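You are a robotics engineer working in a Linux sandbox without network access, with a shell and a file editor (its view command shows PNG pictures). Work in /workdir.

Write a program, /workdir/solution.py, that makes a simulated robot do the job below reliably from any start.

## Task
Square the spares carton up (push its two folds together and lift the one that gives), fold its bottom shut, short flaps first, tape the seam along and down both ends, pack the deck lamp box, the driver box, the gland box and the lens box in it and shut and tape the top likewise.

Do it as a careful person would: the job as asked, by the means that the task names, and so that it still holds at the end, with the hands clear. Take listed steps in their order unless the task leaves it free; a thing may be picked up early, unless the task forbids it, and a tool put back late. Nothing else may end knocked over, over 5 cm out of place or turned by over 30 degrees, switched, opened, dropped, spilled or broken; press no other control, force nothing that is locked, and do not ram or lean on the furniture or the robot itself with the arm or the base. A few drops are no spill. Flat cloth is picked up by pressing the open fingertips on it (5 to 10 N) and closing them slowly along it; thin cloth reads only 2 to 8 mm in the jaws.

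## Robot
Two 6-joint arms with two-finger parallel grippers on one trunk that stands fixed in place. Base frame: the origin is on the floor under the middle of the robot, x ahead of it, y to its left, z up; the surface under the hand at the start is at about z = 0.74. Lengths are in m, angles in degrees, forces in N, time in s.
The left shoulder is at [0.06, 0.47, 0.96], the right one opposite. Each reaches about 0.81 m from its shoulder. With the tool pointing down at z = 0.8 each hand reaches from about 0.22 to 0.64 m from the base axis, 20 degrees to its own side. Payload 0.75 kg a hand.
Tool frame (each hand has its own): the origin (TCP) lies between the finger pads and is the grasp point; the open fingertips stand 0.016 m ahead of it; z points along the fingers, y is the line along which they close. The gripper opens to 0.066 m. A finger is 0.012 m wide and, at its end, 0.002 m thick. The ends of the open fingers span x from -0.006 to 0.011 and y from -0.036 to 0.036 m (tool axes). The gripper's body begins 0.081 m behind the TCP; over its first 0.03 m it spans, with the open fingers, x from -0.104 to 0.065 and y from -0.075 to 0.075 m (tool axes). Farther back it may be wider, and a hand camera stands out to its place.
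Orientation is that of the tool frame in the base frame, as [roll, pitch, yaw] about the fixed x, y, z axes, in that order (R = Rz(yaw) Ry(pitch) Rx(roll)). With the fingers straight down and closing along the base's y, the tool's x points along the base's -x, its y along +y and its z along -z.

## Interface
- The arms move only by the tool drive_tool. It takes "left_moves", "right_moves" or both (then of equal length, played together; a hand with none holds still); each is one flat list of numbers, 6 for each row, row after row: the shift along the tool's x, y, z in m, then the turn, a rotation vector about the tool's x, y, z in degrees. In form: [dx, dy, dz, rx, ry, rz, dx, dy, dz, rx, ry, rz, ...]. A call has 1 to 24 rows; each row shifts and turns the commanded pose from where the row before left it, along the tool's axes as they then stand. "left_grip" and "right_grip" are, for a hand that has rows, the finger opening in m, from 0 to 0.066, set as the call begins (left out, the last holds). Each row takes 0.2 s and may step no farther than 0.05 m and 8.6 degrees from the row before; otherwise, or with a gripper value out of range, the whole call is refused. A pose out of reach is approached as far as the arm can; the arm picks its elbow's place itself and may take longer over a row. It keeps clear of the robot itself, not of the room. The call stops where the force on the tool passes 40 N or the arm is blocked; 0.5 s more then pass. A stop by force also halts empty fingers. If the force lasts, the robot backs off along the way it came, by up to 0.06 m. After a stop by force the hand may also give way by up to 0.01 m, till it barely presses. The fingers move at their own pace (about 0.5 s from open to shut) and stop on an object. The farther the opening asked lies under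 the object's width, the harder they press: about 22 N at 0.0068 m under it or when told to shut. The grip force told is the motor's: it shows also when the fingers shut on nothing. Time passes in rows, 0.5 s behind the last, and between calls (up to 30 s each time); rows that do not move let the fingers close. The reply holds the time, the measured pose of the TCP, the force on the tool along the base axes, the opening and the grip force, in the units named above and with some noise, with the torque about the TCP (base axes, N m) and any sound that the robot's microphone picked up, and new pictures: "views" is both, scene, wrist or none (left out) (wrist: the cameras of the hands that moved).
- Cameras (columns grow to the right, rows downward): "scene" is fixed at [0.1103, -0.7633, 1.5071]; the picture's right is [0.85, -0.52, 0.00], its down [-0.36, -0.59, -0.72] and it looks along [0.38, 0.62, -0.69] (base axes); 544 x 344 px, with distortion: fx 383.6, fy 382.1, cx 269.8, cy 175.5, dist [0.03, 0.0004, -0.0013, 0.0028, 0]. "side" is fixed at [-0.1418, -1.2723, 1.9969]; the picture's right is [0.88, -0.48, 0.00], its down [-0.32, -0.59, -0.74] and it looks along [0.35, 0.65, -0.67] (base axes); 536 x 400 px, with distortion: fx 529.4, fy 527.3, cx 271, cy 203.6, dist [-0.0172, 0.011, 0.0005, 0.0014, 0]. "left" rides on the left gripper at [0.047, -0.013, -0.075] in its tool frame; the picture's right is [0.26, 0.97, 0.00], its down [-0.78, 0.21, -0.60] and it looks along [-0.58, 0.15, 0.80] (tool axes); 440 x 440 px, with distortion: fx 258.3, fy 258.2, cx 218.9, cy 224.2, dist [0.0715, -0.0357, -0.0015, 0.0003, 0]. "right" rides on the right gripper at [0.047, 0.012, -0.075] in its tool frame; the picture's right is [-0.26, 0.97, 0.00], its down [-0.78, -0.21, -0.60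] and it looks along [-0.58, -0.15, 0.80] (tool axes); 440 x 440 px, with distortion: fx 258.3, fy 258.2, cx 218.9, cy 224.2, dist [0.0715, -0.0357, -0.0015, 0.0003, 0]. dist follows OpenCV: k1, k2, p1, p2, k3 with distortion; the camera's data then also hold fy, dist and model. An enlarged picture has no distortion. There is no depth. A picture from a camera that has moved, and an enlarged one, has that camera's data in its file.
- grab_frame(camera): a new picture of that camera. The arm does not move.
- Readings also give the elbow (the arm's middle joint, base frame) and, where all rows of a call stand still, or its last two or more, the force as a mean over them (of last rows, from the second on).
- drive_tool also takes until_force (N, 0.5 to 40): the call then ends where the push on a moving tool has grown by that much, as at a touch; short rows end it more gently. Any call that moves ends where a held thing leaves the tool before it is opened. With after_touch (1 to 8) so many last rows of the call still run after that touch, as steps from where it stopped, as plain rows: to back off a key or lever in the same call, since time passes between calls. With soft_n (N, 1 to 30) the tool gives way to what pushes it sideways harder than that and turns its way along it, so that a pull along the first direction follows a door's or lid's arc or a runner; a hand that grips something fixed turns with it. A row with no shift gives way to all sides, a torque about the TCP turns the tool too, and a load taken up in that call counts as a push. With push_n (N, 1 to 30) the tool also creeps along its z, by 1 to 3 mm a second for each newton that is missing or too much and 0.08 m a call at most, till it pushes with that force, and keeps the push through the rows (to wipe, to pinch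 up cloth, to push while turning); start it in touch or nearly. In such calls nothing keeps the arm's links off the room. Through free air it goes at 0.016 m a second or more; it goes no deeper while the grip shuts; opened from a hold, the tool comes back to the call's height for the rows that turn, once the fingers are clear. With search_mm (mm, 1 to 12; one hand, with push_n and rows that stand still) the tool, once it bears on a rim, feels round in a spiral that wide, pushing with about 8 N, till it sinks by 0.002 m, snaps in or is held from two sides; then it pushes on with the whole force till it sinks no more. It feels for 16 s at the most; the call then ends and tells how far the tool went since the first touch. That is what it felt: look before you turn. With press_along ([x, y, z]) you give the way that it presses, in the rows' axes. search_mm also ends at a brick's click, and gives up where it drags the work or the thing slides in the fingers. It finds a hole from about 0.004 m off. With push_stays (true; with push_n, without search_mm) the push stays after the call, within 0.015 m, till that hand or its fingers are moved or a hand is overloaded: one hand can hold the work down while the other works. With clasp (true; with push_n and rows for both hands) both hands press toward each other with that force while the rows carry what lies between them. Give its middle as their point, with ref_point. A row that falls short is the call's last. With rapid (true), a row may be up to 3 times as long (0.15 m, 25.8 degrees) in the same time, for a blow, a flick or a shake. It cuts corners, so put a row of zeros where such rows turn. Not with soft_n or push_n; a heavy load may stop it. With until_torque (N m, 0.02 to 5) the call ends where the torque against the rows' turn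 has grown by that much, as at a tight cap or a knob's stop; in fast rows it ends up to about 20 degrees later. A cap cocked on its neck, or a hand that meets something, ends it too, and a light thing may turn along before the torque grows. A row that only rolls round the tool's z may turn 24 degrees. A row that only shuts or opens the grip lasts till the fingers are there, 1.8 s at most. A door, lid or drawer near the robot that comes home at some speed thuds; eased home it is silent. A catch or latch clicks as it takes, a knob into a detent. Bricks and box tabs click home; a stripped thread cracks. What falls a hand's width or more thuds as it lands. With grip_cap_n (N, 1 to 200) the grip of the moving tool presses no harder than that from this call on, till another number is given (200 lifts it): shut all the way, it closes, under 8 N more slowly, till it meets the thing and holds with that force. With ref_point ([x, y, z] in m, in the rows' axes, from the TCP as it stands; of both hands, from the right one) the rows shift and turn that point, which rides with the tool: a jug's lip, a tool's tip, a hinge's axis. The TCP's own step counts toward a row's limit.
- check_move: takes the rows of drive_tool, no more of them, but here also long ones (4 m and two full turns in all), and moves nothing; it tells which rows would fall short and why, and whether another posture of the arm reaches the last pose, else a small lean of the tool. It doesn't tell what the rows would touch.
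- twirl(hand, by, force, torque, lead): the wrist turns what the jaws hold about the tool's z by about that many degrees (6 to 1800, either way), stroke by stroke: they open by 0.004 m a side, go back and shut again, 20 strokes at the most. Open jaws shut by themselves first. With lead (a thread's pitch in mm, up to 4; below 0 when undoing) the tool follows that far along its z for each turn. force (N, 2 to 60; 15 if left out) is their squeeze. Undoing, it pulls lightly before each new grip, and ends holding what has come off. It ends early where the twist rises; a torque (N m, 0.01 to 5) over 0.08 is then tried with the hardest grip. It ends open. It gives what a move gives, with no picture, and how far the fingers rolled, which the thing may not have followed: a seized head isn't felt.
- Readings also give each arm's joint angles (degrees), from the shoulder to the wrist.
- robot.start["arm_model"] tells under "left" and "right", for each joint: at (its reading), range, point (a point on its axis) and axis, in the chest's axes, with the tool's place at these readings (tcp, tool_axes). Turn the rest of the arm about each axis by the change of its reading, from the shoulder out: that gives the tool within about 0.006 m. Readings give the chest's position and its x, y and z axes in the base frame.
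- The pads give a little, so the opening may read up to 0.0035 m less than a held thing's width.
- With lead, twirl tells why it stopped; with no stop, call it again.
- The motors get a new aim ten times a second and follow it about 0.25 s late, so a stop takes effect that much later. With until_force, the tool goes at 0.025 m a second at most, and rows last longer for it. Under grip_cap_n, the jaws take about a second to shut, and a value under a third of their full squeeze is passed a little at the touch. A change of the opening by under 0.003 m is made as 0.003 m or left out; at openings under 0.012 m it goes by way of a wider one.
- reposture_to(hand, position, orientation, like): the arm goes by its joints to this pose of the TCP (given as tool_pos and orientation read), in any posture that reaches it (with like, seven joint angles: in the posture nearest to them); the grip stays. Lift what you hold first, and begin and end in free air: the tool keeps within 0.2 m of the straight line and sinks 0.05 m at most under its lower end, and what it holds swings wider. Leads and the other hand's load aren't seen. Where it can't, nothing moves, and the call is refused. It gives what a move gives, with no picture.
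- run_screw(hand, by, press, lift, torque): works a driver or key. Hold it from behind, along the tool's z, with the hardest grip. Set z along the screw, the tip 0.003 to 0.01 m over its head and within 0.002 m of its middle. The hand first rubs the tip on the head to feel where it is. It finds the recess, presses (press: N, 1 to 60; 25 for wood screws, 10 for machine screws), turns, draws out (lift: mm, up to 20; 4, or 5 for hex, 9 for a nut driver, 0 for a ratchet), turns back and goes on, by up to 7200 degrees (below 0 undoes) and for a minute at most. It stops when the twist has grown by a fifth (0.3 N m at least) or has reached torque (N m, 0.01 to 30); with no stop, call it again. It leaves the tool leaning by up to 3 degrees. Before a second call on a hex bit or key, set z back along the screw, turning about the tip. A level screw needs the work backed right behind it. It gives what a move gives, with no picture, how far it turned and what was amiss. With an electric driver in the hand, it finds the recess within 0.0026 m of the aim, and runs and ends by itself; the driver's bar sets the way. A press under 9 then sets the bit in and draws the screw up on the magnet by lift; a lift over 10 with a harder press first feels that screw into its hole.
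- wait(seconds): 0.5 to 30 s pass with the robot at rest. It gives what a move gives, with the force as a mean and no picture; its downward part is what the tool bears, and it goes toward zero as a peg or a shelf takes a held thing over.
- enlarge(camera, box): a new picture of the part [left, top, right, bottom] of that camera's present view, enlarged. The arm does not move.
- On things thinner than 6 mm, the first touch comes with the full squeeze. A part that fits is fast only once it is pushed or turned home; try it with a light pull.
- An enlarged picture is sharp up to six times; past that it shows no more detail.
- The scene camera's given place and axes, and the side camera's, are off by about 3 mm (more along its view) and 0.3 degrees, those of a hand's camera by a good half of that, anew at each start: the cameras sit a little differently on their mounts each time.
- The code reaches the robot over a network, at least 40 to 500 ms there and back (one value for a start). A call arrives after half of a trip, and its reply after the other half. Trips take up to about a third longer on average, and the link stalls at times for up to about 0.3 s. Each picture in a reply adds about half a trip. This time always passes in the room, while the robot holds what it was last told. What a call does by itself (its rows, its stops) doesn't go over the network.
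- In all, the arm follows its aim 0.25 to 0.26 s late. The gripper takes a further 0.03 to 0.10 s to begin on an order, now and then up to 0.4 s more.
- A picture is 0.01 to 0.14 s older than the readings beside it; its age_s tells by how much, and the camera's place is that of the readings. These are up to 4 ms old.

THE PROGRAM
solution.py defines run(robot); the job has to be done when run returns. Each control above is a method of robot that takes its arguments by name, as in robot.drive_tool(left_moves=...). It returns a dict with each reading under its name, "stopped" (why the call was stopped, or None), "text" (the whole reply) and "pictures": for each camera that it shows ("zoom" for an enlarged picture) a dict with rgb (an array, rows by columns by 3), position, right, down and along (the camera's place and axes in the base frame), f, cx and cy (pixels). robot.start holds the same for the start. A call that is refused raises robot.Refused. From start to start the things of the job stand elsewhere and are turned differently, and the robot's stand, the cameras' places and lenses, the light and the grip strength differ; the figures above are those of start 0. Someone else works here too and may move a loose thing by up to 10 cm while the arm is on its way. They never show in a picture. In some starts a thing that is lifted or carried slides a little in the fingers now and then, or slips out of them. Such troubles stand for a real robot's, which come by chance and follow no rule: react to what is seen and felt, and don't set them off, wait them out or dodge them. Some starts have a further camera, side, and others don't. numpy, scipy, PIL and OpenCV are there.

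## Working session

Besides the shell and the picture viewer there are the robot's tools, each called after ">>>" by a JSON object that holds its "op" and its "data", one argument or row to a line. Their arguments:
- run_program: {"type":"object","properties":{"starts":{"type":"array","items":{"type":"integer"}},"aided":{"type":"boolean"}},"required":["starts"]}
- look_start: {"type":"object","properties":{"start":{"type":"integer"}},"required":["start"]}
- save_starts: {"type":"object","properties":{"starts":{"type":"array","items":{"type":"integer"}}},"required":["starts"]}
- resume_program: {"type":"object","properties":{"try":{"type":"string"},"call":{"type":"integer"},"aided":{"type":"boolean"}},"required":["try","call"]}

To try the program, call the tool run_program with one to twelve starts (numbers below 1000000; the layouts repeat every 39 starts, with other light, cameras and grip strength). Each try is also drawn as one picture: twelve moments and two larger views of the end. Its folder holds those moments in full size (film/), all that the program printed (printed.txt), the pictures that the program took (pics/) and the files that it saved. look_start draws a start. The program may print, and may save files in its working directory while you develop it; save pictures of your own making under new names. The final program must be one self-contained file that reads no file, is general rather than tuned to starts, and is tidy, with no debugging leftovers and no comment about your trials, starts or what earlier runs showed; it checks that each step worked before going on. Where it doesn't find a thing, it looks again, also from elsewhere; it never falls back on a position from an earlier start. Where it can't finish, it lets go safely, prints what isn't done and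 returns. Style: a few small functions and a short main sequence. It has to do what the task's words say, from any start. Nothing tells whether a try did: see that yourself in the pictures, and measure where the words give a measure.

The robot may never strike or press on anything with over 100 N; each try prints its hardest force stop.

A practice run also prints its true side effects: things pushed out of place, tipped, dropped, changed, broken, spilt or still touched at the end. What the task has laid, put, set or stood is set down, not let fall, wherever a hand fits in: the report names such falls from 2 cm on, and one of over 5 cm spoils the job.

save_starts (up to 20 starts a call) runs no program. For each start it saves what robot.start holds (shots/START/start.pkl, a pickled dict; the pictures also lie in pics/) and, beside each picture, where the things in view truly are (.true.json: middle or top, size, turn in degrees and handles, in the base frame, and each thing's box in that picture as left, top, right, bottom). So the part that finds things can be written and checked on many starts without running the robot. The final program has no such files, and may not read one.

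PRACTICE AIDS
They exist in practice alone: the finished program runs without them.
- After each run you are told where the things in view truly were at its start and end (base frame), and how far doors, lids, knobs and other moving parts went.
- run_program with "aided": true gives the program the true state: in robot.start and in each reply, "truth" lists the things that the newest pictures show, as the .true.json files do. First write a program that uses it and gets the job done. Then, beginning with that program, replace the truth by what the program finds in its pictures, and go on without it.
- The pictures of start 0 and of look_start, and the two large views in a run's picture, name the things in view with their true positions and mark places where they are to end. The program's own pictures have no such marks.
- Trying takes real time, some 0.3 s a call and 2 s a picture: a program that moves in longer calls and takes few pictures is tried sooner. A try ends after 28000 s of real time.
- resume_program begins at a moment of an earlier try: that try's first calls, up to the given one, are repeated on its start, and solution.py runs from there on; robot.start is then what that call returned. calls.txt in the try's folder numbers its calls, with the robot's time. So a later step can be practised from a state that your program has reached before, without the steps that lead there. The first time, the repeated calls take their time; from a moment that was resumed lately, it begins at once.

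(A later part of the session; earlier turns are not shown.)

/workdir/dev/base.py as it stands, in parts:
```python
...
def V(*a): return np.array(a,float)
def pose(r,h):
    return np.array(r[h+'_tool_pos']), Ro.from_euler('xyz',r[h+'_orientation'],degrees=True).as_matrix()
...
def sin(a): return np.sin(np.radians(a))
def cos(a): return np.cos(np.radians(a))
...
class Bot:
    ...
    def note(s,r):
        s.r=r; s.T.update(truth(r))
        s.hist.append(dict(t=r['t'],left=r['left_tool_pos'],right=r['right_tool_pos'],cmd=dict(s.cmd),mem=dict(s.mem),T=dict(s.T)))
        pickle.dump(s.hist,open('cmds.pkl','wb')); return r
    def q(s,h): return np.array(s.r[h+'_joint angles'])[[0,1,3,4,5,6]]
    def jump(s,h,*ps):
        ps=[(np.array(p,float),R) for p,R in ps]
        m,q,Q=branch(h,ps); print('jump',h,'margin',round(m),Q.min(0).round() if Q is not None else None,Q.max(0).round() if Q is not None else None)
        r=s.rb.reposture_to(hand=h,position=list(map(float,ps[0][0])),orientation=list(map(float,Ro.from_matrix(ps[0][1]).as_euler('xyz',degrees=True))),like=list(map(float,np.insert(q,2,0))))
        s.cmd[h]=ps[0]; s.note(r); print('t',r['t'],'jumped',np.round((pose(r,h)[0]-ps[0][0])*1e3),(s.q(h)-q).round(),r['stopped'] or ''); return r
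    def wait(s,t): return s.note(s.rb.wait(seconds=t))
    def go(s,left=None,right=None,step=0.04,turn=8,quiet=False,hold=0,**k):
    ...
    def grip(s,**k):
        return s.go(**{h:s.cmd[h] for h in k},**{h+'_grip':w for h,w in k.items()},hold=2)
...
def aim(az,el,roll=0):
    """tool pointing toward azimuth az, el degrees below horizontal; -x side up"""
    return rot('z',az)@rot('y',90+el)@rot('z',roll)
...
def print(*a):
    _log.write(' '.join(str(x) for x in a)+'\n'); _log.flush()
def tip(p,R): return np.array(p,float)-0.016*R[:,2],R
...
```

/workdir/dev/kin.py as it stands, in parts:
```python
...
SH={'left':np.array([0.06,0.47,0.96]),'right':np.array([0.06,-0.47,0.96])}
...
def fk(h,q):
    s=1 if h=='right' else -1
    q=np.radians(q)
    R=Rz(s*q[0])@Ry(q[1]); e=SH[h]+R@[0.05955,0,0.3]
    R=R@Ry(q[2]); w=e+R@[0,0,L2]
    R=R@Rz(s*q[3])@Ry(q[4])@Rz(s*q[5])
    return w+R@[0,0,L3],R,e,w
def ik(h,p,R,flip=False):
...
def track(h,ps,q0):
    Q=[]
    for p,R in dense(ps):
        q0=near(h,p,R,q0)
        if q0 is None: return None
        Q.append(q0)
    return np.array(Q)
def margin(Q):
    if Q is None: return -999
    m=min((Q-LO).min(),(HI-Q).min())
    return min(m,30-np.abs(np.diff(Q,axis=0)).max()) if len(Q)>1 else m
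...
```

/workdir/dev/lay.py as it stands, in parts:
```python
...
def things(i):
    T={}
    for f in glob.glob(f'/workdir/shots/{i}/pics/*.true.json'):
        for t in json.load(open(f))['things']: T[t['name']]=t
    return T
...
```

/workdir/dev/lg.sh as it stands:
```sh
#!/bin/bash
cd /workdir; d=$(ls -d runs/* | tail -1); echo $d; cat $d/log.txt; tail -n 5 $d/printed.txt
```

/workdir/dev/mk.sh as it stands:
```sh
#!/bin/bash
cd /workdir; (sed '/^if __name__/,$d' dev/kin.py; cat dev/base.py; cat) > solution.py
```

View /workdir/pics/t.png

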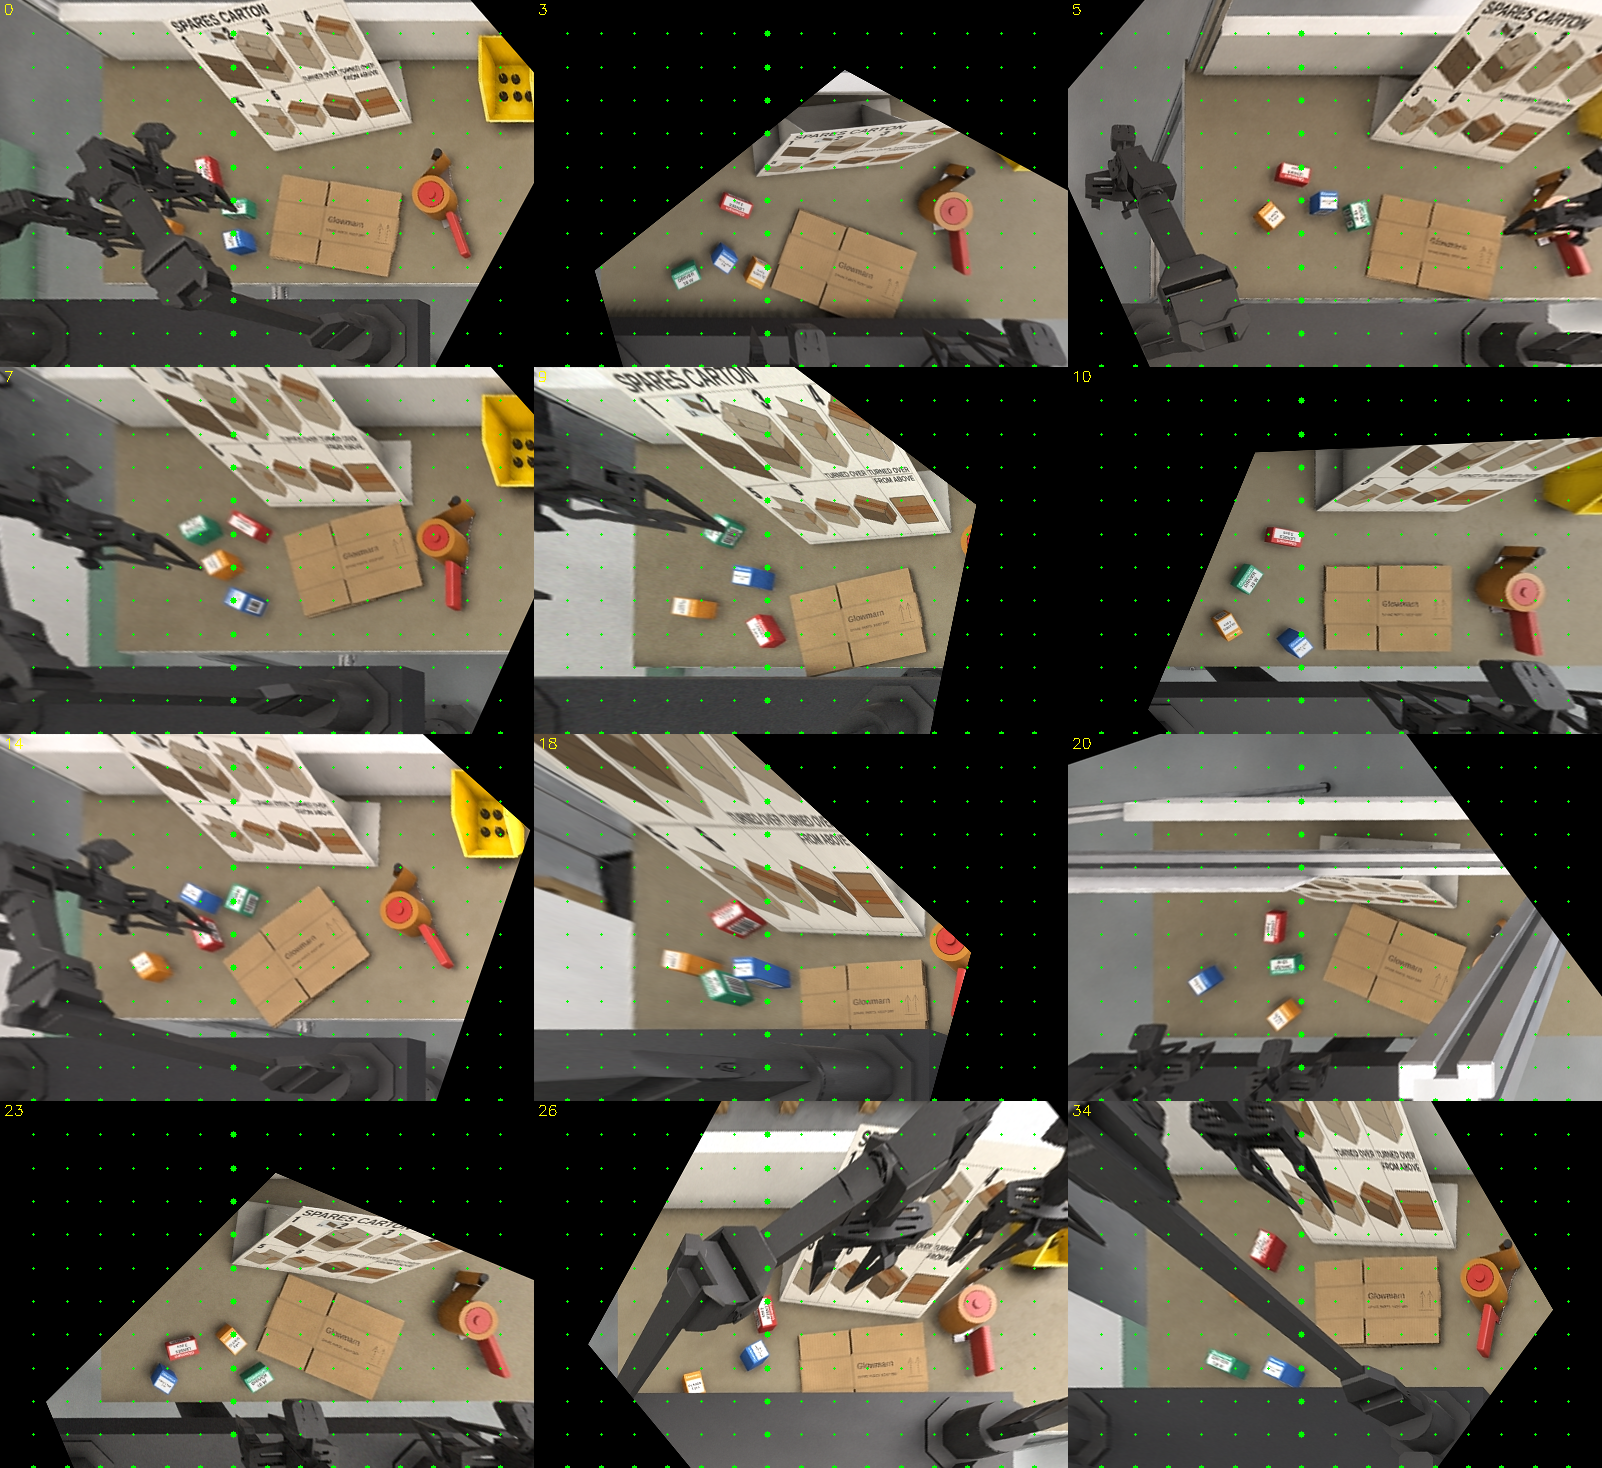

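```bash
cd /workdir; cat > /tmp/p.py <<'EOF'
import sys; sys.path.insert(0,'/workdir/dev')
from lay import *
for i in range(39):
    T=things(i); o=[]
    for n in ('deck lamp box','driver box','gland box','lens box'):
        t=T.get(n)
        if not t: o.append('   -   '); continue
        x,y=t['centre'][:2]; d=np.hypot(x-.06,y-.47); az=np.degrees(np.arctan2(y-.47,x-.06))
        yaw=t['yaw']+(90 if n=='gland box' else 0); m=90 if n=='deck lamp box' else 180
        o.append('%.2f,%5.2f d%.2f%s r%3.0f'%(x,y,d,'*' if d>.62 else ' ',(yaw-az+m/2)%m-m/2))
    c=T.get('spares carton'); l=T.get('leaflet')
    print('%2d'%i,' | '.join(o),'C',c and (c['centre'][:2],c['yaw']), l and (l['centre'][:2],l['yaw']) or '')
EOF
python3 /tmp/p.py
```

```text
 0 0.36,-0.03 d0.59  r-18 | 0.47,-0.03 d0.64* r-38 | 0.40, 0.19 d0.44  r 23 | 0.57, 0.07 d0.65* r 51 C ([0.434, -0.234], -100.0) 
 1 0.55, 0.06 d0.64* r-14 | 0.30,-0.03 d0.55  r-14 | 0.54,-0.13 d0.77* r-25 | 0.43, 0.01 d0.59  r -7 C ([0.388, -0.267], -105.0) 
 2 0.45, 0.02 d0.59  r 15 | 0.35,-0.04 d0.58  r-15 | 0.30, 0.08 d0.46  r  7 | 0.54,-0.02 d0.68* r-37 C ([0.383, -0.282], -68.0) 
 3 0.34, 0.14 d0.44  r 15 | 0.29, 0.25 d0.32  r-20 | 0.30, 0.04 d0.49  r 34 | 0.49, 0.10 d0.57  r-71 C ([0.326, -0.15], -110.0) ([0.693, -0.161], -84.0)
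 4 0.24, 0.10 d0.41  r-31 | 0.34, 0.10 d0.46  r-78 | 0.43, 0.21 d0.45  r-40 | 0.51, 0.03 d0.64* r 66 C ([0.341, -0.141], -110.0) 
 5 0.48,-0.05 d0.67* r-41 | 0.44,-0.15 d0.73* r 72 | 0.44, 0.11 d0.52  r 88 | 0.56, 0.04 d0.67* r-62 C ([0.369, -0.319], -101.0) ([0.736, -0.423], -100.0)
 6 0.44,-0.00 d0.61  r 15 | 0.42, 0.20 d0.45  r 77 | 0.29, 0.14 d0.40  r 83 | 0.57,-0.01 d0.70* r-41 C ([0.38, -0.175], -90.0) 
 7 0.39,-0.07 d0.63* r 34 | 0.60, 0.07 d0.67* r-27 | 0.50, 0.00 d0.64* r-14 | 0.61,-0.07 d0.77* r-75 C ([0.497, -0.298], -75.0) 
 8 0.31,-0.06 d0.59  r 38 | 0.35, 0.08 d0.49  r-44 | 0.27, 0.14 d0.39  r 67 | 0.50, 0.08 d0.59  r 55 C ([0.359, -0.234], -80.0) 
 9 0.46, 0.01 d0.61  r 41 | 0.60, 0.10 d0.65* r  0 | 0.37, 0.18 d0.42  r-56 | 0.31,-0.02 d0.55  r-86 C ([0.317, -0.207], -78.0) ([0.682, -0.334], -85.0)
10 0.28, 0.04 d0.49  r 13 | 0.47, 0.17 d0.50  r  2 | 0.33, 0.23 d0.36  r 73 | 0.59, 0.06 d0.67* r-64 C ([0.38, -0.175], -90.0) 
11 0.34, 0.07 d0.48  r  9 | 0.44, 0.02 d0.59  r 45 | 0.54, 0.10 d0.61  r-50 | 0.52, 0.19 d0.53  r 15 C ([0.42, -0.181], -110.0) 
12 0.29,-0.05 d0.57  r 38 | 0.46, 0.13 d0.53  r-90 | 0.34, 0.16 d0.42  r-57 | 0.54,-0.05 d0.70* r-16 C ([0.38, -0.225], -90.0) 
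13 0.46, 0.05 d0.58  r  9 | 0.54, 0.14 d0.58  r 59 | 0.43, 0.14 d0.50  r 44 | 0.66, 0.19 d0.66* r 82 C ([0.454, -0.168], -104.0) 
14 0.60, 0.06 d0.67* r  7 | 0.60,-0.05 d0.75* r 21 | 0.40, 0.21 d0.42  r 69 | 0.50, 0.06 d0.60  r 67 C ([0.386, -0.14], -53.0) 
15 0.54, 0.17 d0.56  r-19 | 0.54,-0.01 d0.68* r-51 | 0.38, 0.21 d0.41  r 12 | 0.44, 0.04 d0.57  r-76 C ([0.48, -0.175], -90.0) 
16 0.43, 0.06 d0.55  r 26 | 0.54,-0.02 d0.69* r-70 | 0.30,-0.01 d0.54  r-42 | 0.41,-0.06 d0.63* r 44 C ([0.289, -0.263], -59.0) 
17 0.37,-0.01 d0.57  r-35 | 0.23, 0.04 d0.46  r  2 | 0.23, 0.21 d0.31  r 59 | 0.41,-0.08 d0.65* r 63 C None ([0.659, -0.187], -83.0)
18 0.36,-0.04 d0.60  r-27 | 0.33, 0.07 d0.48  r 81 | 0.39, 0.17 d0.45  r-58 | 0.53, 0.04 d0.63* r-17 C ([0.272, -0.229], -87.0) ([0.593, -0.267], -92.0)
19 0.46, 0.00 d0.62  r-18 | 0.38, 0.17 d0.44  r-21 | 0.56,-0.11 d0.76* r -4 | 0.56, 0.10 d0.62  r-29 C ([0.336, -0.204], -62.0) ([0.733, -0.345], -85.0)
20 0.38, 0.27 d0.38  r-24 | 0.43, 0.04 d0.57  r-36 | 0.28, 0.04 d0.48  r 13 | 0.54, 0.07 d0.62* r 35 C ([0.453, -0.211], -112.0) 
21 0.33, 0.04 d0.50  r-13 | 0.55, 0.00 d0.67* r 28 | 0.39, 0.14 d0.47  r 14 | 0.57, 0.19 d0.58  r 43 C ([0.397, -0.179], -87.0) 
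22 0.38, 0.28 d0.38  r  1 | 0.55, 0.18 d0.57  r-52 | 0.39, 0.18 d0.44  r 36 | 0.59, 0.09 d0.65* r 37 C ([0.431, -0.069], -79.0) 
23 0.28, 0.22 d0.34  r 15 | 0.28,-0.06 d0.57  r  9 | 0.40, 0.02 d0.56  r-84 | 0.37, 0.16 d0.44  r-31 C ([0.43, -0.21], -113.0) ([0.681, -0.211], -98.0)
24 0.38, 0.06 d0.52  r-20 | 0.46, 0.03 d0.60  r-31 | 0.56, 0.07 d0.64* r 33 | 0.62, 0.20 d0.62  r-14 C ([0.458, -0.149], -87.0) 
25 0.31, 0.14 d0.42  r-30 | 0.36, 0.27 d0.36  r-14 | 0.43, 0.13 d0.51  r 89 | 0.55, 0.14 d0.59  r-70 C ([0.352, -0.149], -78.0) 
26 0.32, 0.05 d0.49  r -3 | 0.52, 0.09 d0.60  r 38 | 0.23, 0.23 d0.30  r 69 | 0.44, 0.02 d0.59  r 63 C ([0.273, -0.207], -85.0) ([0.56, -0.253], -97.0)
27 0.61,-0.09 d0.78* r 33 | 0.58, 0.13 d0.62  r-89 | 0.41, 0.10 d0.51  r 78 | 0.53, 0.02 d0.65* r 42 C None 
28 0.54,-0.06 d0.72* r -6 | 0.35, 0.02 d0.54  r  1 | 0.49, 0.04 d0.61  r  2 | 0.31, 0.13 d0.42  r-51 C ([0.359, -0.163], -75.0) 
29 0.29,-0.00 d0.52  r-39 | 0.42, 0.05 d0.55  r -4 | 0.34, 0.19 d0.39  r  1 | 0.24, 0.12 d0.40  r-39 C ([0.361, -0.195], -90.0) 
30 0.35, 0.10 d0.47  r  6 | 0.48, 0.02 d0.61  r-32 | 0.40, 0.24 d0.41  r-88 | 0.56, 0.16 d0.58  r 60 C ([0.356, -0.186], -96.0) 
31 0.33, 0.17 d0.40  r  0 | 0.56,-0.01 d0.69* r 57 | 0.53, 0.09 d0.61  r 57 | 0.31, 0.04 d0.50  r 20 C ([0.301, -0.168], -77.0) ([0.678, -0.326], -90.0)
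32 0.50, 0.14 d0.55  r 43 | 0.64, 0.25 d0.62  r 58 | 0.41, 0.18 d0.45  r-16 | 0.51, 0.03 d0.63* r-66 C ([0.447, -0.157], -83.0) 
33 0.32,-0.04 d0.57  r-12 | 0.44, 0.03 d0.58  r-16 | 0.49, 0.17 d0.52  r 44 | 0.55, 0.03 d0.66* r-89 C ([0.453, -0.213], -74.0) 
34 0.27, 0.01 d0.50  r 41 | 0.30, 0.19 d0.37  r-62 | 0.52, 0.13 d0.57  r-38 | 0.63, 0.07 d0.70* r 12 C ([0.485, -0.167], -89.0) 
35 0.47, 0.06 d0.58  r 20 | 0.46, 0.15 d0.51  r-56 | 0.32, 0.10 d0.45  r-59 | 0.57, 0.03 d0.67* r-61 C ([0.337, -0.16], -86.0) 
36 0.24, 0.05 d0.46  r-10 | 0.28, 0.21 d0.34  r 31 | 0.49, 0.11 d0.56  r 42 | 0.36, 0.10 d0.48  r 22 C ([0.34, -0.165], -66.0) 
37 0.42, 0.04 d0.56  r-43 | 0.33, 0.09 d0.46  r-81 | 0.30,-0.02 d0.54  r 39 | 0.53, 0.09 d0.61  r-71 C ([0.291, -0.23], -70.0) ([0.634, -0.205], -92.0)
38 0.51,-0.12 d0.74* r -8 | 0.35, 0.03 d0.53  r 70 | 0.22, 0.06 d0.44  r 10 | 0.55,-0.05 d0.71* r 44 C ([0.396, -0.298], -109.0) ([0.714, -0.35], -90.0)
```

```bash
cd /workdir; python3 - <<'EOF'
s=open('dev/base.py').read()
s=s.replace("    def wait(s,t)","""    def at(s,h): return pose(s.r,h)
    def fine(s,tol=0.0015,tries=3,**tg):
        for i in range(tries):
            e={h:s.at(h)[0]-t[0] for h,t in tg.items()}
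            mv={h:(s.cmd[h][0]-np.clip(e[h],-0.02,0.02),tg[h][1]) for h in tg if np.abs(e[h]).max()>tol}
            if not mv: break
            s.go(**mv,quiet=True)
        print('   fine',i,*['%s %s'%(h,np.round((s.at(h)[0]-t[0])*1e3)) for h,t in tg.items()])
    def by(s,step=0.04,**k):
        return s.go(**{h:(s.cmd[h][0]+k.pop(h),None) for h in ('left','right') if h in k},step=step,**k)
    def wait(s,t)""")
open('dev/base.py','w').write(s)
EOF
cat > dev/steps.py <<'EOF'
TABLE=0.74
BOXES={'deck lamp box':(0.052,0.052,0.042),'driver box':(0.075,0.046,0.030),'gland box':(0.066,0.050,0.032),'lens box':(0.088,0.044,0.026)}
WORK=V(0.37,-0.03,0)
def heading(a): return V(cos(a),sin(a),0)
def azimuth(v): return np.degrees(np.arctan2(v[1],v[0]))
def wrap(a,m=360): return (a+m/2)%m-m/2
def stretch(h,p,R): return np.linalg.norm(p-R[:,2]*L3-SH[h])
def up(ps,dz): return ps[0]+V(0,0,dz),ps[1]
def travel(b,h,*ps,via=None):
    """Free move to the first pose, in a posture from which the others follow."""
    ps=[(np.array(p,float),R) for p,R in ps]
    if margin(track(h,[b.cmd[h]]+ps,b.q(h)))>8: b.go(**{h:ps[0]})
    else: b.jump(h,*ps)
def see_box(b,n):
    t=b.T[n]; return V(*t['centre'][:2],TABLE),t['yaw']+(90 if n=='gland box' else 0)
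def see_flat(b):
    t=b.T['spares carton']; return V(*t['centre'][:2],TABLE),t['yaw']+90
def box_grasp(n,p,yaw):
    for tilt in (0,10,20,30,38):
        best=[]
        for k in range(0,360,90 if n=='deck lamp box' else 180):
            g=tip(p+V(0,0,0.006+0.008*sin(tilt)),aim(yaw+k,90-tilt))
            if stretch('left',*g)<0.585: best.append((abs(wrap(yaw+k-azimuth(p-SH['left']))),g,tilt))
        if best: return min(best,key=lambda x:x[0])[1:]
def park_boxes(b):
    for n in sorted(BOXES,key=lambda n:-see_box(b,n)[0][1]):
        p,yaw=see_box(b,n)
        if p[1]>0.25: continue
        g=box_grasp(n,p,yaw)
        if g is None: print('far',n); continue
        g,tilt=g
        others=[see_box(b,m)[0] for m in BOXES if m!=n]
        x=next(x for x in np.arange(0.29,0.62,0.01) if all(np.linalg.norm(V(x,0.28,TABLE)-o)>0.083 for o in others))
        put=tip(V(x,0.28,TABLE+0.007+0.008*sin(tilt)),aim(-90,90-tilt))
        travel(b,'left',up(g,0.09),g,up(g,0.09),up(put,0.09),put)
        b.go(left=up(g,0.05)); b.fine(left=up(g,0.05)); b.by(left=V(0,0,-0.045),step=0.02); b.fine(left=g)
        b.grip(left=0.0)
        b.go(left=[up(g,0.1),up(put,0.09),up(put,0.01)]); b.fine(left=put)
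        b.grip(left=0.066)
        b.go(left=up(put,0.11))
    b.go(left=(V(0.35,0.2,0.95),aim(-60,70)))
def drag_flat(b):
    c,yaw=see_flat(b); u=heading(yaw+90)
    p=c-0.03*u; R=aim(yaw+70,70); d=V(WORK[0],WORK[1],TABLE)-c
    g=tip(p+V(0,0,0.012),R)
    travel(b,'right',up(g,0.08),g,(g[0]+d,R))
    b.go(right=up(g,0.015)); b.go(right=up(g,-0.02),until_force=5)
    b.by(right=V(0,0,-0.004))
    b.by(right=d,step=0.02)
    b.by(right=V(0,0,0.1))
def square(b):
    c,yaw=see_flat(b); u=heading(yaw+90)
    RL=aim(yaw-90,72); RR=aim(yaw+90,75)
    L=tip(c+0.135*u,RL); R=tip(c-0.283*u,RR)
    def arc(a,r,ahead=0): return tip(c-u*(0.11-ahead+r*cos(a))+V(0,0,r*sin(a)-0.002),RR)
    travel(b,'left',up(L,0.1),L); travel(b,'right',up(R,0.1),R,arc(90,0.15),arc(135,0.15))
    b.go(left=up(L,0.02),right=up(R,0.02)); b.fine(left=up(L,0.015),right=up(R,0.015),tol=0.003)
    for h in ('left','right'): b.by(**{h:V(0,0,-0.03)},until_force=5)
    b.by(left=-0.024*u,right=0.024*u,step=0.01)
    b.by(right=0.012*u,step=0.01)
    b.go(right=[arc(a,0.15,0.015) for a in (4,7,10,15,20,30,40,50)],step=0.01)
    low=b.cmd['left'][0]+0.016*RL[:,2]
    b.go(right=[arc(60,0.148,0.012),arc(70,0.142,0.004),arc(80,0.142,0.002)],left=[tip(low+V(0,0,0.002*i),aim(yaw-90,e)) for i,e in ((1,62),(2,54),(3,48))],step=0.01)
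    b.go(left=[(b.cmd['left'][0]+0.03*u+V(0,0,0.01),None),(b.cmd['left'][0]+0.13*u+V(0,0,0.15),None)])
    b.go(right=[arc(a,0.142) for a in (90,100,110,120,130)],step=0.01)
    b.go(right=arc(135,0.142),step=0.01)
    b.wait(10)
    b.go(right=[arc(a,0.155) for a in (125,110,95,80)]+[arc(75,0.21)],step=0.02)
EOF
cat > /tmp/e.py <<'EOF'
def run(robot):
    b=Bot(robot)
    for f in (park_boxes,drag_flat,square):
        print('==',f.__name__,b.r['t']); f(b)
EOF
cat dev/steps.py /tmp/e.py | dev/mk.sh
```

```text
(no output)
```

>>> {"op": "run_program", "data": {
  "starts": [10],
  "aided": true
}}

```text
start 10: the program ran to its end; ended at 97 s after 55 calls; force stops 0; side effects: none; picture: runs/022_start10/film.png
truly, at the start (base frame, m): spares carton middle [0.38, -0.175, 0.742], turned -90.0 degrees; deck lamp box middle [0.283, 0.039, 0.761], turned -50.0 degrees; spares carton inside top [0.335, -0.175, 0.818], turned -90.0 degrees; driver box middle [0.468, 0.174, 0.755], turned -34.0 degrees; gland box middle [0.332, 0.234, 0.756], turned 122.0 degrees; lens box middle [0.59, 0.064, 0.753], turned 79.0 degrees; spares carton left bottom flap middle [0.295, -0.14, 0.748], turned to 0.0 degrees (shut 90.0, open 0.0); spares carton left wall middle [0.38, -0.14, 0.748], turned to 2.0 degrees (shut 90.0, open 0.0); spares carton front bottom flap middle [0.291, -0.175, 0.742], turned to 0.0 degrees (shut 90.0, open 0.0); spares carton left top flap middle [0.465, -0.14, 0.748], turned to 0.0 degrees (shut 90.0, open 0.0); spares carton back bottom flap middle [0.291, -0.325, 0.751], turned to 0.0 degrees (shut 90.0, open 0.0); spares carton front top flap middle [0.469, -0.175, 0.742], turned to 0.0 degrees (shut 90.0, open 0.0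); spares carton back wall middle [0.38, -0.325, 0.751], turned to 178.0 degrees (shut 90.0, open 0.0); spares carton right bottom flap middle [0.295, -0.36, 0.744], turned to -0.0 degrees (shut 90.0, open 0.0); spares carton right wall middle [0.38, -0.36, 0.744], turned to 2.0 degrees (shut 90.0, open 0.0); spares carton back top flap middle [0.469, -0.325, 0.751], turned to 0.0 degrees (shut 90.0, open 0.0)
truly, at the end (base frame, m): spares carton middle [0.392, -0.112, 0.742], turned -87.0 degrees; deck lamp box middle [0.468, 0.279, 0.761], turned -89.0 degrees; spares carton inside top [0.347, -0.115, 0.818], turned -87.0 degrees; driver box middle [0.38, 0.278, 0.755], turned -91.0 degrees; gland box middle [0.29, 0.272, 0.756], turned 0.0 degrees; lens box middle [0.59, 0.064, 0.753], turned 79.0 degrees; spares carton right wall middle [0.402, -0.297, 0.744], turned to 2.0 degrees (shut 90.0, open 0.0); spares carton back wall middle [0.4, -0.262, 0.751], turned to 178.0 degrees (shut 90.0, open 0.0); spares carton right bottom flap middle [0.317, -0.302, 0.744], turned to -0.0 degrees (shut 90.0, open 0.0); spares carton back bottom flap middle [0.311, -0.267, 0.751], turned to 0.4 degrees (shut 90.0, open 0.0); spares carton left wall middle [0.39, -0.077, 0.748], turned to 2.0 degrees (shut 90.0, open 0.0); spares carton right top flap middle [0.487, -0.292, 0.745], turned to 0.2 degrees (shut 90.0, open 0.0); spares carton back top flap middle [0.489, -0.257, 0.751], turned to 0.2 degrees (shut 90.0, open 0.0); spares carton left top flap middle [0.475, -0.073, 0.748], turned to 0.1 degrees (shut 90.0, open 0.0); spares carton left bottom flap middle [0.305, -0.082, 0.748], turned to 0.1 degrees (shut 90.0, open 0.0); spares carton front top flap middle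 [0.481, -0.107, 0.742], turned to -0.0 degrees (shut 90.0, open 0.0)
truly, parts that move: spares carton left bottom flap turns from 90 (shut) to 0 (open) degrees: 0 at the start, 0 to 0.1 on the way, 0.1 at the end; spares carton left wall turns from 90 (shut) to 0 (open) degrees: 2 at the start, 2 to 2.1 on the way, 2 at the end; spares carton front bottom flap turns from 90 (shut) to 0 (open) degrees: 0 at the start, -0.1 to 0.2 on the way, 0.2 at the end; spares carton left top flap turns from 90 (shut) to 0 (open) degrees: 0 at the start, 0 to 0.1 on the way, 0.1 at the end; spares carton back bottom flap turns from 90 (shut) to 0 (open) degrees: 0 at the start, 0 to 0.4 on the way, 0.4 at the end; spares carton front top flap turns from 90 (shut) to 0 (open) degrees: 0 at the start, -0.1 to 0.1 on the way, -0 at the end; spares carton back wall turns from 90 (shut) to 0 (open) degrees: 178 at the start, 178 to 178 on the way, 178 at the end; spares carton right bottom flap turns from 90 (shut) to 0 (open) degrees: -0 at the start, -0.5 to -0 on the way, -0 at the end
```

```bash
/workdir/dev/lg.sh
```

```text
runs/022_start10
== park_boxes 0.0
t 1.8 L [0.332 0.232 0.857] e[ 0 -2  5] F[ 1 -2  0] w0.066  | rw 2 c[0.38, -0.175, 0.742] y-90 t0
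t 2.6 L [0.334 0.231 0.821] e[ 2 -3  9] F[ 0 -2  2] w0.066  | rw 2 c[0.38, -0.175, 0.742] y-90 t0
   fine 1 left [ 0. -1. -1.]
t 4.7 L [0.333 0.233 0.765] e[ 3 -4  7] F[ 1 -1  1] w0.066  | rw 2 c[0.38, -0.175, 0.742] y-90 t0
   fine 1 left [ 0. -0.  0.]
t 7.4 L [0.332 0.234 0.762] e[ 4 -4  7] F[-1 -1  7] w0.048  | rw 2 c[0.38, -0.175, 0.742] y-90 t0
t 12.2 L [0.295 0.276 0.779] e[ 5 -5  6] F[1 2 1] w0.048  | rw 2 c[0.38, -0.175, 0.742] y-90 t0
   fine 1 left [ 1. -1.  0.]
t 15.2 L [0.291 0.279 0.763] e[ 6 -5  6] F[ 1 -1  0] w0.066  | rw 2 c[0.38, -0.175, 0.742] y-90 t0
t 16.3 L [0.288 0.283 0.866] e[-2  3 -7] F[ 1 -1 -4] w0.066  | rw 2 c[0.38, -0.175, 0.742] y-90 t0
t 18.3 L [0.465 0.174 0.856] e[-3  0  4] F[-5  2  0] w0.066  | rw 2 c[0.38, -0.175, 0.742] y-90 t0
t 19.1 L [0.469 0.171 0.819] e[ 1 -3  7] F[1 0 1] w0.066  | rw 2 c[0.38, -0.175, 0.742] y-90 t0
   fine 1 left [-0. -0. -0.]
t 21.0 L [0.469 0.173 0.767] e[ 2 -4  8] F[ 1 -1  2] w0.066  | rw 2 c[0.38, -0.175, 0.742] y-90 t0
   fine 1 left [ 0. -1. -0.]
t 23.2 L [0.469 0.174 0.762] e[ 2 -4  7] F[ 0 -1  7] w0.045  | rw 2 c[0.38, -0.175, 0.742] y-90 t0
t 26.2 L [0.383 0.276 0.78 ] e[ 3 -4  7] F[0 0 3] w0.045  | rw 2 c[0.38, -0.175, 0.742] y-90 t0
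   fine 1 left [ 1. -1. -0.]
t 29.1 L [0.381 0.279 0.763] e[ 4 -5  7] F[-1  1  0] w0.066  | rw 2 c[0.38, -0.175, 0.742] y-90 t0
t 30.3 L [0.377 0.281 0.862] e[ -3   1 -11] F[-1  0 -3] w0.066  | rw 2 c[0.38, -0.175, 0.742] y-90 t0
far lens box
t 32.3 L [0.286 0.041 0.857] e[3 2 5] F[-2  6 -1] w0.066  | rw 2 c[0.38, -0.175, 0.742] y-90 t0
t 33.1 L [0.287 0.037 0.821] e[ 4 -2  9] F[ 1 -1  2] w0.066  | rw 2 c[0.38, -0.175, 0.742] y-90 t0
   fine 1 left [ 1. -1. -1.]
t 35.0 L [0.283 0.038 0.766] e[ 4 -3  7] F[ 0 -1  1] w0.066  | rw 2 c[0.38, -0.175, 0.742] y-90 t0
   fine 1 left [-0. -0. -1.]
t 37.2 L [0.283 0.039 0.761] e[ 4 -3  7] F[-2  3  4] w0.051  | rw 2 c[0.38, -0.175, 0.742] y-90 t0
t 40.4 L [0.472 0.277 0.779] e[ 2 -3  6] F[ 1 -2  0] w0.051  | rw 2 c[0.38, -0.175, 0.742] y-90 t0
   fine 2 left [ 1. -1. -1.]
t 44.9 L [0.471 0.278 0.761] e[ 4 -8  4] F[ 3 -1  0] w0.066  | rw 2 c[0.38, -0.175, 0.742] y-90 t0
t 46.1 L [0.466 0.282 0.858] e[ -4   2 -15] F[ 0  0 -3] w0.066  | rw 2 c[0.38, -0.175, 0.742] y-90 t0
t 47.9 L [0.351 0.201 0.943] e[ 1  1 -7] F[ 4 -4 -1] w0.066  | rw 2 c[0.38, -0.175, 0.742] y-90 t0
== drag_flat 47.9
t 50.5 R [ 0.379 -0.207  0.854] e[1 3 7] F[1 1 1] w0.066  | rw 2 c[0.38, -0.175, 0.742] y-90 t0
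t 51.5 R [ 0.381 -0.207  0.789] e[3 3 7] F[1 1 1] w0.066  | rw 2 c[0.38, -0.175, 0.742] y-90 t0
t 53.1 R [ 0.38  -0.207  0.77 ] e[ 2  3 23] F[1 0 2] w0.066 stopped in row 1 (right hand): the force on the tool changed by as much as was asked; the commanded pose now lies on the row's line, as far along as the tool got | rw 2 c[0.381, -0.174, 0.742] y-90 t0
t 53.9 R [ 0.38  -0.207  0.77 ] e[0 0 4] F[ 0 -1  4] w0.066  | rw 2 c[0.38, -0.174, 0.742] y-90 t0
t 56.1 R [ 0.371 -0.066  0.768] e[ 1 -4  2] F[-2 -4  1] w0.066  | rw 2 c[0.379, -0.165, 0.742] y-89 t0
t 57.3 R [ 0.368 -0.067  0.849] e[ -2  -5 -17] F[-1  0 -3] w0.066  | rw 2 c[0.379, -0.165, 0.742] y-89 t0
== square 57.3
   ! left hand out of reach, approached as far as the arm can: row 7 (row 7: the arm would meet the other arm; short by 0.03 m and 4.0 degrees)
t 59.3 L [0.382 0.004 0.88 ] e[ 6 29 25] F[-4 11 11] w0.066  | rw 2 c[0.379, -0.165, 0.742] y-89 t0
t 61.9 R [ 0.377 -0.449  0.856] e[-7  3  0] F[-3  1 -1] w0.066  | rw 2 c[0.379, -0.165, 0.742] y-89 t0
t 62.8 L [0.373 0.004 0.786] e[-3 29 11] F[ 1 -1  2] w0.066 R [ 0.382 -0.452  0.782] e[-2  1  7] F[0 1 2] w0.066  | rw 2 c[0.379, -0.165, 0.742] y-89 t0
   fine 2 left [ 2. -1. -1.] right [-0.  0. -2.]
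t 65.9 L [ 0.377 -0.025  0.759] e[-3 33 26] F[-2  3  0] w0.066 stopped in row 1 (left hand): the force on the tool changed by as much as was asked; the commanded pose now lies on the row's line, as far along as the tool got | rw 2 c[0.379, -0.165, 0.742] y-89 t0
t 67.7 R [ 0.386 -0.453  0.756] e[-4  1 19] F[0 0 6] w0.066 stopped in row 1 (right hand): the force on the tool changed by as much as was asked; the commanded pose now lies on the row's line, as far along as the tool got | rw 2 c[0.379, -0.165, 0.742] y-89 t0
t 68.9 L [ 0.379 -0.049  0.766] e[2 0 8] F[-5  7  1] w0.066 R [ 0.386 -0.432  0.756] e[ 0 -4  1] F[ 1 -4  6] w0.066  | rw 2 c[0.381, -0.16, 0.742] y-90 t0
t 69.8 R [ 0.387 -0.421  0.757] e[ 1 -5  1] F[ 2 -5  1] w0.066  | rw 2 c[0.384, -0.149, 0.742] y-90 t0
t 73.6 R [ 0.386 -0.394  0.861] e[  4 -33  -7] F[ -1 -32   3] w0.066  | rw 2 c[0.389, -0.138, 0.772] y-88 t16
t 75.4 L [ 0.387 -0.041  0.776] e[10  2 15] F[-3  5  1] w0.066 R [ 0.399 -0.386  0.883] e[ 18 -84 -10] F[-1  1  1] w0.066 stopped in row 7 (right hand): the arm was blocked (hand on something outside); the commanded pose is now the measured one | rw 2 c[0.394, -0.124, 0.747] y-87 t1
t 77.2 L [0.385 0.084 0.915] e[  0  -5 -11] F[ 5 -4 -2] w0.066  | rw 2 c[0.392, -0.112, 0.742] y-87 t0
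t 82.4 R [ 0.378 -0.193  0.861] e[-2 -5 -2] F[-3 -3  0] w0.066  | rw 2 c[0.392, -0.112, 0.742] y-87 t0
t 83.4 R [ 0.377 -0.185  0.853] e[-2 -6 -1] F[-4 -3  0] w0.066  | rw 2 c[0.392, -0.112, 0.742] y-87 t0
t 97.3 R [ 0.378 -0.334  0.945] e[ -4  -1 -12] F[ 0  0 -3] w0.066  | rw 2 c[0.392, -0.112, 0.742] y-87 t0
```

```bash
cd /workdir; python3 - <<'EOF'
s=open('dev/base.py').read()
s=s.replace("cmd=dict(s.cmd),mem","q={h:s.q(h) for h in s.cmd},F={h:r[h+'_ft_force']+r[h+'_ft_torque'] for h in s.cmd},path=s.__dict__.pop('path',{}),cmd=dict(s.cmd),mem")
s=s.replace("            s.note(r)\n            for l","            s.path={h:P[h][i:i+24] for h in tg}\n            s.note(r)\n            for l")
open('dev/base.py','w').write(s)
s=open('dev/steps.py').read()
s=s.replace("""    b.go(right=up(g,0.015)); b.go(right=up(g,-0.02),until_force=5)
    b.by(right=V(0,0,-0.004))
    b.by(right=d,step=0.02)
    b.by(right=V(0,0,0.1))
""","""    b.go(right=up(g,0.01)); b.go(right=up(g,-0.02),step=0.015)
    b.by(right=d,step=0.02)
    b.by(right=V(0,0,0.12))
""")
s=s.replace("""    travel(b,'left',up(L,0.1),L); travel(b,'right',up(R,0.1),R,arc(90,0.15),arc(135,0.15))
    b.go(left=up(L,0.02),right=up(R,0.02)); b.fine(left=up(L,0.015),right=up(R,0.015),tol=0.003)
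    for h in ('left','right'): b.by(**{h:V(0,0,-0.03)},until_force=5)
    b.by(left=-0.024*u,right=0.024*u,step=0.01)
""","""    travel(b,'right',up(R,0.1),R,arc(90,0.15),arc(135,0.15)); travel(b,'left',up(L,0.1),L)
    b.go(left=up(L,0.02),right=up(R,0.02))
    b.go(left=up(L,-0.012),right=up(R,-0.005),step=0.012)
    b.by(left=-0.024*u,right=0.024*u,step=0.01)
""")
open('dev/steps.py','w').write(s)
EOF
cat > /tmp/e.py <<'EOF'
def run(robot):
    b=Bot(robot)
    for f in (drag_flat,square):
        print('==',f.__name__,b.r['t']); f(b)
EOF
cat dev/steps.py /tmp/e.py | dev/mk.sh; grep -n " 47.9 s" runs/022_start10/calls.txt
```

```text
33:33 47.9 s drive_tool
```

>>> {"op": "resume_program", "data": {
  "try": "022_start10",
  "call": 33,
  "aided": true
}}

```text
start 10: the program ran to its end; ended at 91 s after 18 calls; force stops 1, the hardest at 40 N; side effects: none; picture: runs/023_start10/film.png
truly, at the start (base frame, m): spares carton middle [0.38, -0.175, 0.742], turned -90.0 degrees; deck lamp box middle [0.283, 0.039, 0.761], turned -50.0 degrees; spares carton inside top [0.335, -0.175, 0.818], turned -90.0 degrees; driver box middle [0.468, 0.174, 0.755], turned -34.0 degrees; gland box middle [0.332, 0.234, 0.756], turned 122.0 degrees; lens box middle [0.59, 0.064, 0.753], turned 79.0 degrees; spares carton left bottom flap middle [0.295, -0.14, 0.748], turned to 0.0 degrees (shut 90.0, open 0.0); spares carton left wall middle [0.38, -0.14, 0.748], turned to 2.0 degrees (shut 90.0, open 0.0); spares carton front bottom flap middle [0.291, -0.175, 0.742], turned to 0.0 degrees (shut 90.0, open 0.0); spares carton left top flap middle [0.465, -0.14, 0.748], turned to 0.0 degrees (shut 90.0, open 0.0); spares carton back bottom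 flap middle [0.291, -0.325, 0.751], turned to 0.0 degrees (shut 90.0, open 0.0); spares carton front top flap middle [0.469, -0.175, 0.742], turned to 0.0 degrees (shut 90.0, open 0.0); spares carton back wall middle [0.38, -0.325, 0.751], turned to 178.0 degrees (shut 90.0, open 0.0); spares carton right bottom flap middle [0.295, -0.36, 0.744], turned to -0.0 degrees (shut 90.0, open 0.0); spares carton right wall middle [0.38, -0.36, 0.744], turned to 2.0 degrees (shut 90.0, open 0.0); spares carton back top flap middle [0.469, -0.325, 0.751], turned to 0.0 degrees (shut 90.0, open 0.0)
truly, at the end (base frame, m): spares carton middle [0.359, 0.024, 0.742], turned -86.0 degrees; deck lamp box middle [0.468, 0.279, 0.761], turned -89.0 degrees; spares carton inside top [0.315, 0.022, 0.818], turned -86.0 degrees; driver box middle [0.38, 0.278, 0.755], turned -91.0 degrees; gland box middle [0.29, 0.272, 0.756], turned 0.0 degrees; lens box middle [0.59, 0.064, 0.753], turned 79.0 degrees; spares carton back wall middle [0.368, -0.115, 0.8], turned to 158.6 degrees (shut 90.0, open 0.0); spares carton right wall middle [0.37, -0.156, 0.769], turned to 21.4 degrees (shut 90.0, open 0.0); spares carton back top flap middle [0.456, -0.109, 0.8], turned to 0.0 degrees (shut 90.0, open 0.0); spares carton back bottom flap middle [0.279, -0.12, 0.8], turned to 0.0 degrees (shut 90.0, open 0.0); spares carton right top flap middle [0.455, -0.15, 0.769], turned to 0.0 degrees (shut 90.0, open 0.0); spares carton left wall middle [0.357, 0.065, 0.773], turned to 21.4 degrees (shut 90.0, open 0.0); spares carton right bottom flap middle [0.286, -0.161, 0.769], turned to -0.0 degrees (shut 90.0, open 0.0); spares carton left bottom flap middle [0.272, 0.06, 0.773], turned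 to 0.0 degrees (shut 90.0, open 0.0); spares carton left top flap middle [0.441, 0.07, 0.773], turned to 0.0 degrees (shut 90.0, open 0.0); spares carton front bottom flap middle [0.271, 0.019, 0.743], turned to 1.2 degrees (shut 90.0, open 0.0)
truly, parts that move: spares carton left bottom flap turns from 90 (shut) to 0 (open) degrees: 0 at the start, 0 to 0 on the way, 0 at the end; spares carton left wall turns from 90 (shut) to 0 (open) degrees: 2 at the start, 2 to 74.5 on the way, 21.4 at the end; spares carton front bottom flap turns from 90 (shut) to 0 (open) degrees: 0 at the start, 0 to 1.2 on the way, 1.2 at the end; spares carton left top flap turns from 90 (shut) to 0 (open) degrees: 0 at the start, 0 to 0 on the way, 0 at the end; spares carton back bottom flap turns from 90 (shut) to 0 (open) degrees: 0 at the start, 0 to 0 on the way, 0 at the end; spares carton front top flap turns from 90 (shut) to 0 (open) degrees: 0 at the start, 0 to 1.1 on the way, 1.1 at the end; spares carton back wall turns from 90 (shut) to 0 (open) degrees: 178 at the start, 105.5 to 178 on the way, 158.6 at the end; spares carton right bottom flap turns from 90 (shut) to 0 (open) degrees: -0 at the start, -0 to -0 on the way, -0 at the end
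```

```bash
/workdir/dev/lg.sh
```

```text
runs/023_start10
resumed 0.0007999999999999952 ../022_start10/cmds.pkl
== drag_flat 47.9
t 50.5 R [ 0.379 -0.207  0.854] e[1 3 7] F[1 0 2] w0.066  | rw 2 c[0.38, -0.175, 0.742] y-90 t0
t 51.5 R [ 0.381 -0.207  0.784] e[3 4 7] F[0 0 2] w0.066  | rw 2 c[0.38, -0.175, 0.742] y-90 t0
t 52.6 R [ 0.386 -0.203  0.769] e[ 8  7 22] F[-8 -8 25] w0.065  | rw 2 c[0.385, -0.171, 0.742] y-90 t0
t 54.8 R [ 0.382 -0.063  0.77 ] e[14  2 23] F[ -2 -10  19] w0.066  | rw 2 c[0.378, -0.041, 0.742] y-86 t0
t 56.2 R [ 0.366 -0.068  0.852] e[ -2  -3 -16] F[-1 -1 -3] w0.066  | rw 2 c[0.367, -0.044, 0.742] y-85 t0
== square 56.2
t 58.2 R [ 0.392 -0.325  0.85 ] e[ 0  5 -6] F[ 5  1 -3] w0.066  | rw 2 c[0.367, -0.044, 0.742] y-85 t0
t 59.5 L [0.356 0.099 0.86 ] e[1 4 5] F[-3  3  1] w0.066  | rw 2 c[0.367, -0.044, 0.742] y-85 t0
t 60.5 L [0.359 0.094 0.783] e[ 4 -1  8] F[2 0 2] w0.066 R [ 0.395 -0.326  0.782] e[3 4 6] F[2 0 2] w0.066  | rw 2 c[0.367, -0.044, 0.742] y-85 t0
t 61.7 L [0.358 0.094 0.759] e[ 4 -2 16] F[-7 14 22] w0.066 R [ 0.395 -0.326  0.756] e[3 4 5] F[0 0 3] w0.066  | rw 2 c[0.367, -0.044, 0.742] y-85 t0
t 62.7 L [0.359 0.092 0.76 ] e[ 2 20 16] F[-1  1  2] w0.066 R [ 0.395 -0.325  0.756] e[  5 -18   6] F[ 0  0 -1] w0.066 stopped in row 3 (left hand): the force on the tool passed its limit at 40 N (the readings are from after the stop); the commanded pose is now the measured one | rw 2 c[0.367, -0.044, 0.742] y-85 t0
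t 63.9 R [ 0.392 -0.315  0.756] e[-2 -2  0] F[-3 -1  3] w0.066  | rw 2 c[0.367, -0.044, 0.742] y-85 t0
t 68.1 R [ 0.386 -0.249  0.858] e[  2 -10 -11] F[ 0 -6  0] w0.066  | rw 45 c[0.372, -0.028, 0.742] y-87 t0
t 70.3 L [0.361 0.098 0.767] e[3 0 5] F[0 1 0] w0.066 R [ 0.382 -0.187  0.894] e[ 3 -7  1] F[-3 -6  1] w0.066  | rw 74 c[0.37, -0.026, 0.747] y-87 t3
t 72.0 L [0.347 0.225 0.907] e[ 0 -2 -5] F[ 5 -1 -1] w0.066  | fbf 1 rw 21 c[0.359, 0.024, 0.742] y-86 t0
t 75.6 R [ 0.37  -0.072  0.86 ] e[ 1 -5 -2] F[-2 -5  1] w0.066  | fbf 1 ftf 1 rw 21 c[0.359, 0.024, 0.742] y-86 t0
t 76.6 R [ 0.369 -0.063  0.853] e[ 1 -6 -1] F[-4 -4  0] w0.066  | fbf 1 ftf 1 rw 21 c[0.359, 0.024, 0.742] y-86 t0
t 90.7 R [ 0.38  -0.213  0.943] e[ -2  -1 -13] F[ 0  0 -2] w0.066  | fbf 1 rw 21 c[0.359, 0.024, 0.742] y-86 t0
```

```bash
cd /workdir; cat > /tmp/e.py <<'EOF'
def run(robot):
    b=Bot(robot); rng=np.random.default_rng(1)
    Q0={'left':[V(30,10,90,0,75,20),V(35,35,70,30,60,-30),V(20,0,115,-70,-50,20)]}
    Q0['right']=Q0['left']
    for q0 in Q0['left']:
        for h in ('left','right'):
            p,R=fk(h,q0)[:2]; p=p+V(0,0,max(0,0.98-p[2]))
            b.jump(h,(p,R))
        q={h:ik(h,*b.cmd[h],b.q(h)[4]<0) for h in b.cmd}; base=dict(q)
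        for i in range(24):
            sc=(4,4,1.5,0.7)[i%4]
            for h in q: q[h]=np.clip(q[h]+rng.choice([-1,1],6)*rng.uniform(0.5,1.5,6)*sc,base[h]-7,base[h]+7)
            b.go(**{h:fk(h,q[h])[:2] for h in q},quiet=True,step=0.02,turn=4)
            if i%8==7: b.wait(1.0)
EOF
dev/mk.sh < /tmp/e.py
```

```text
(no output)
```

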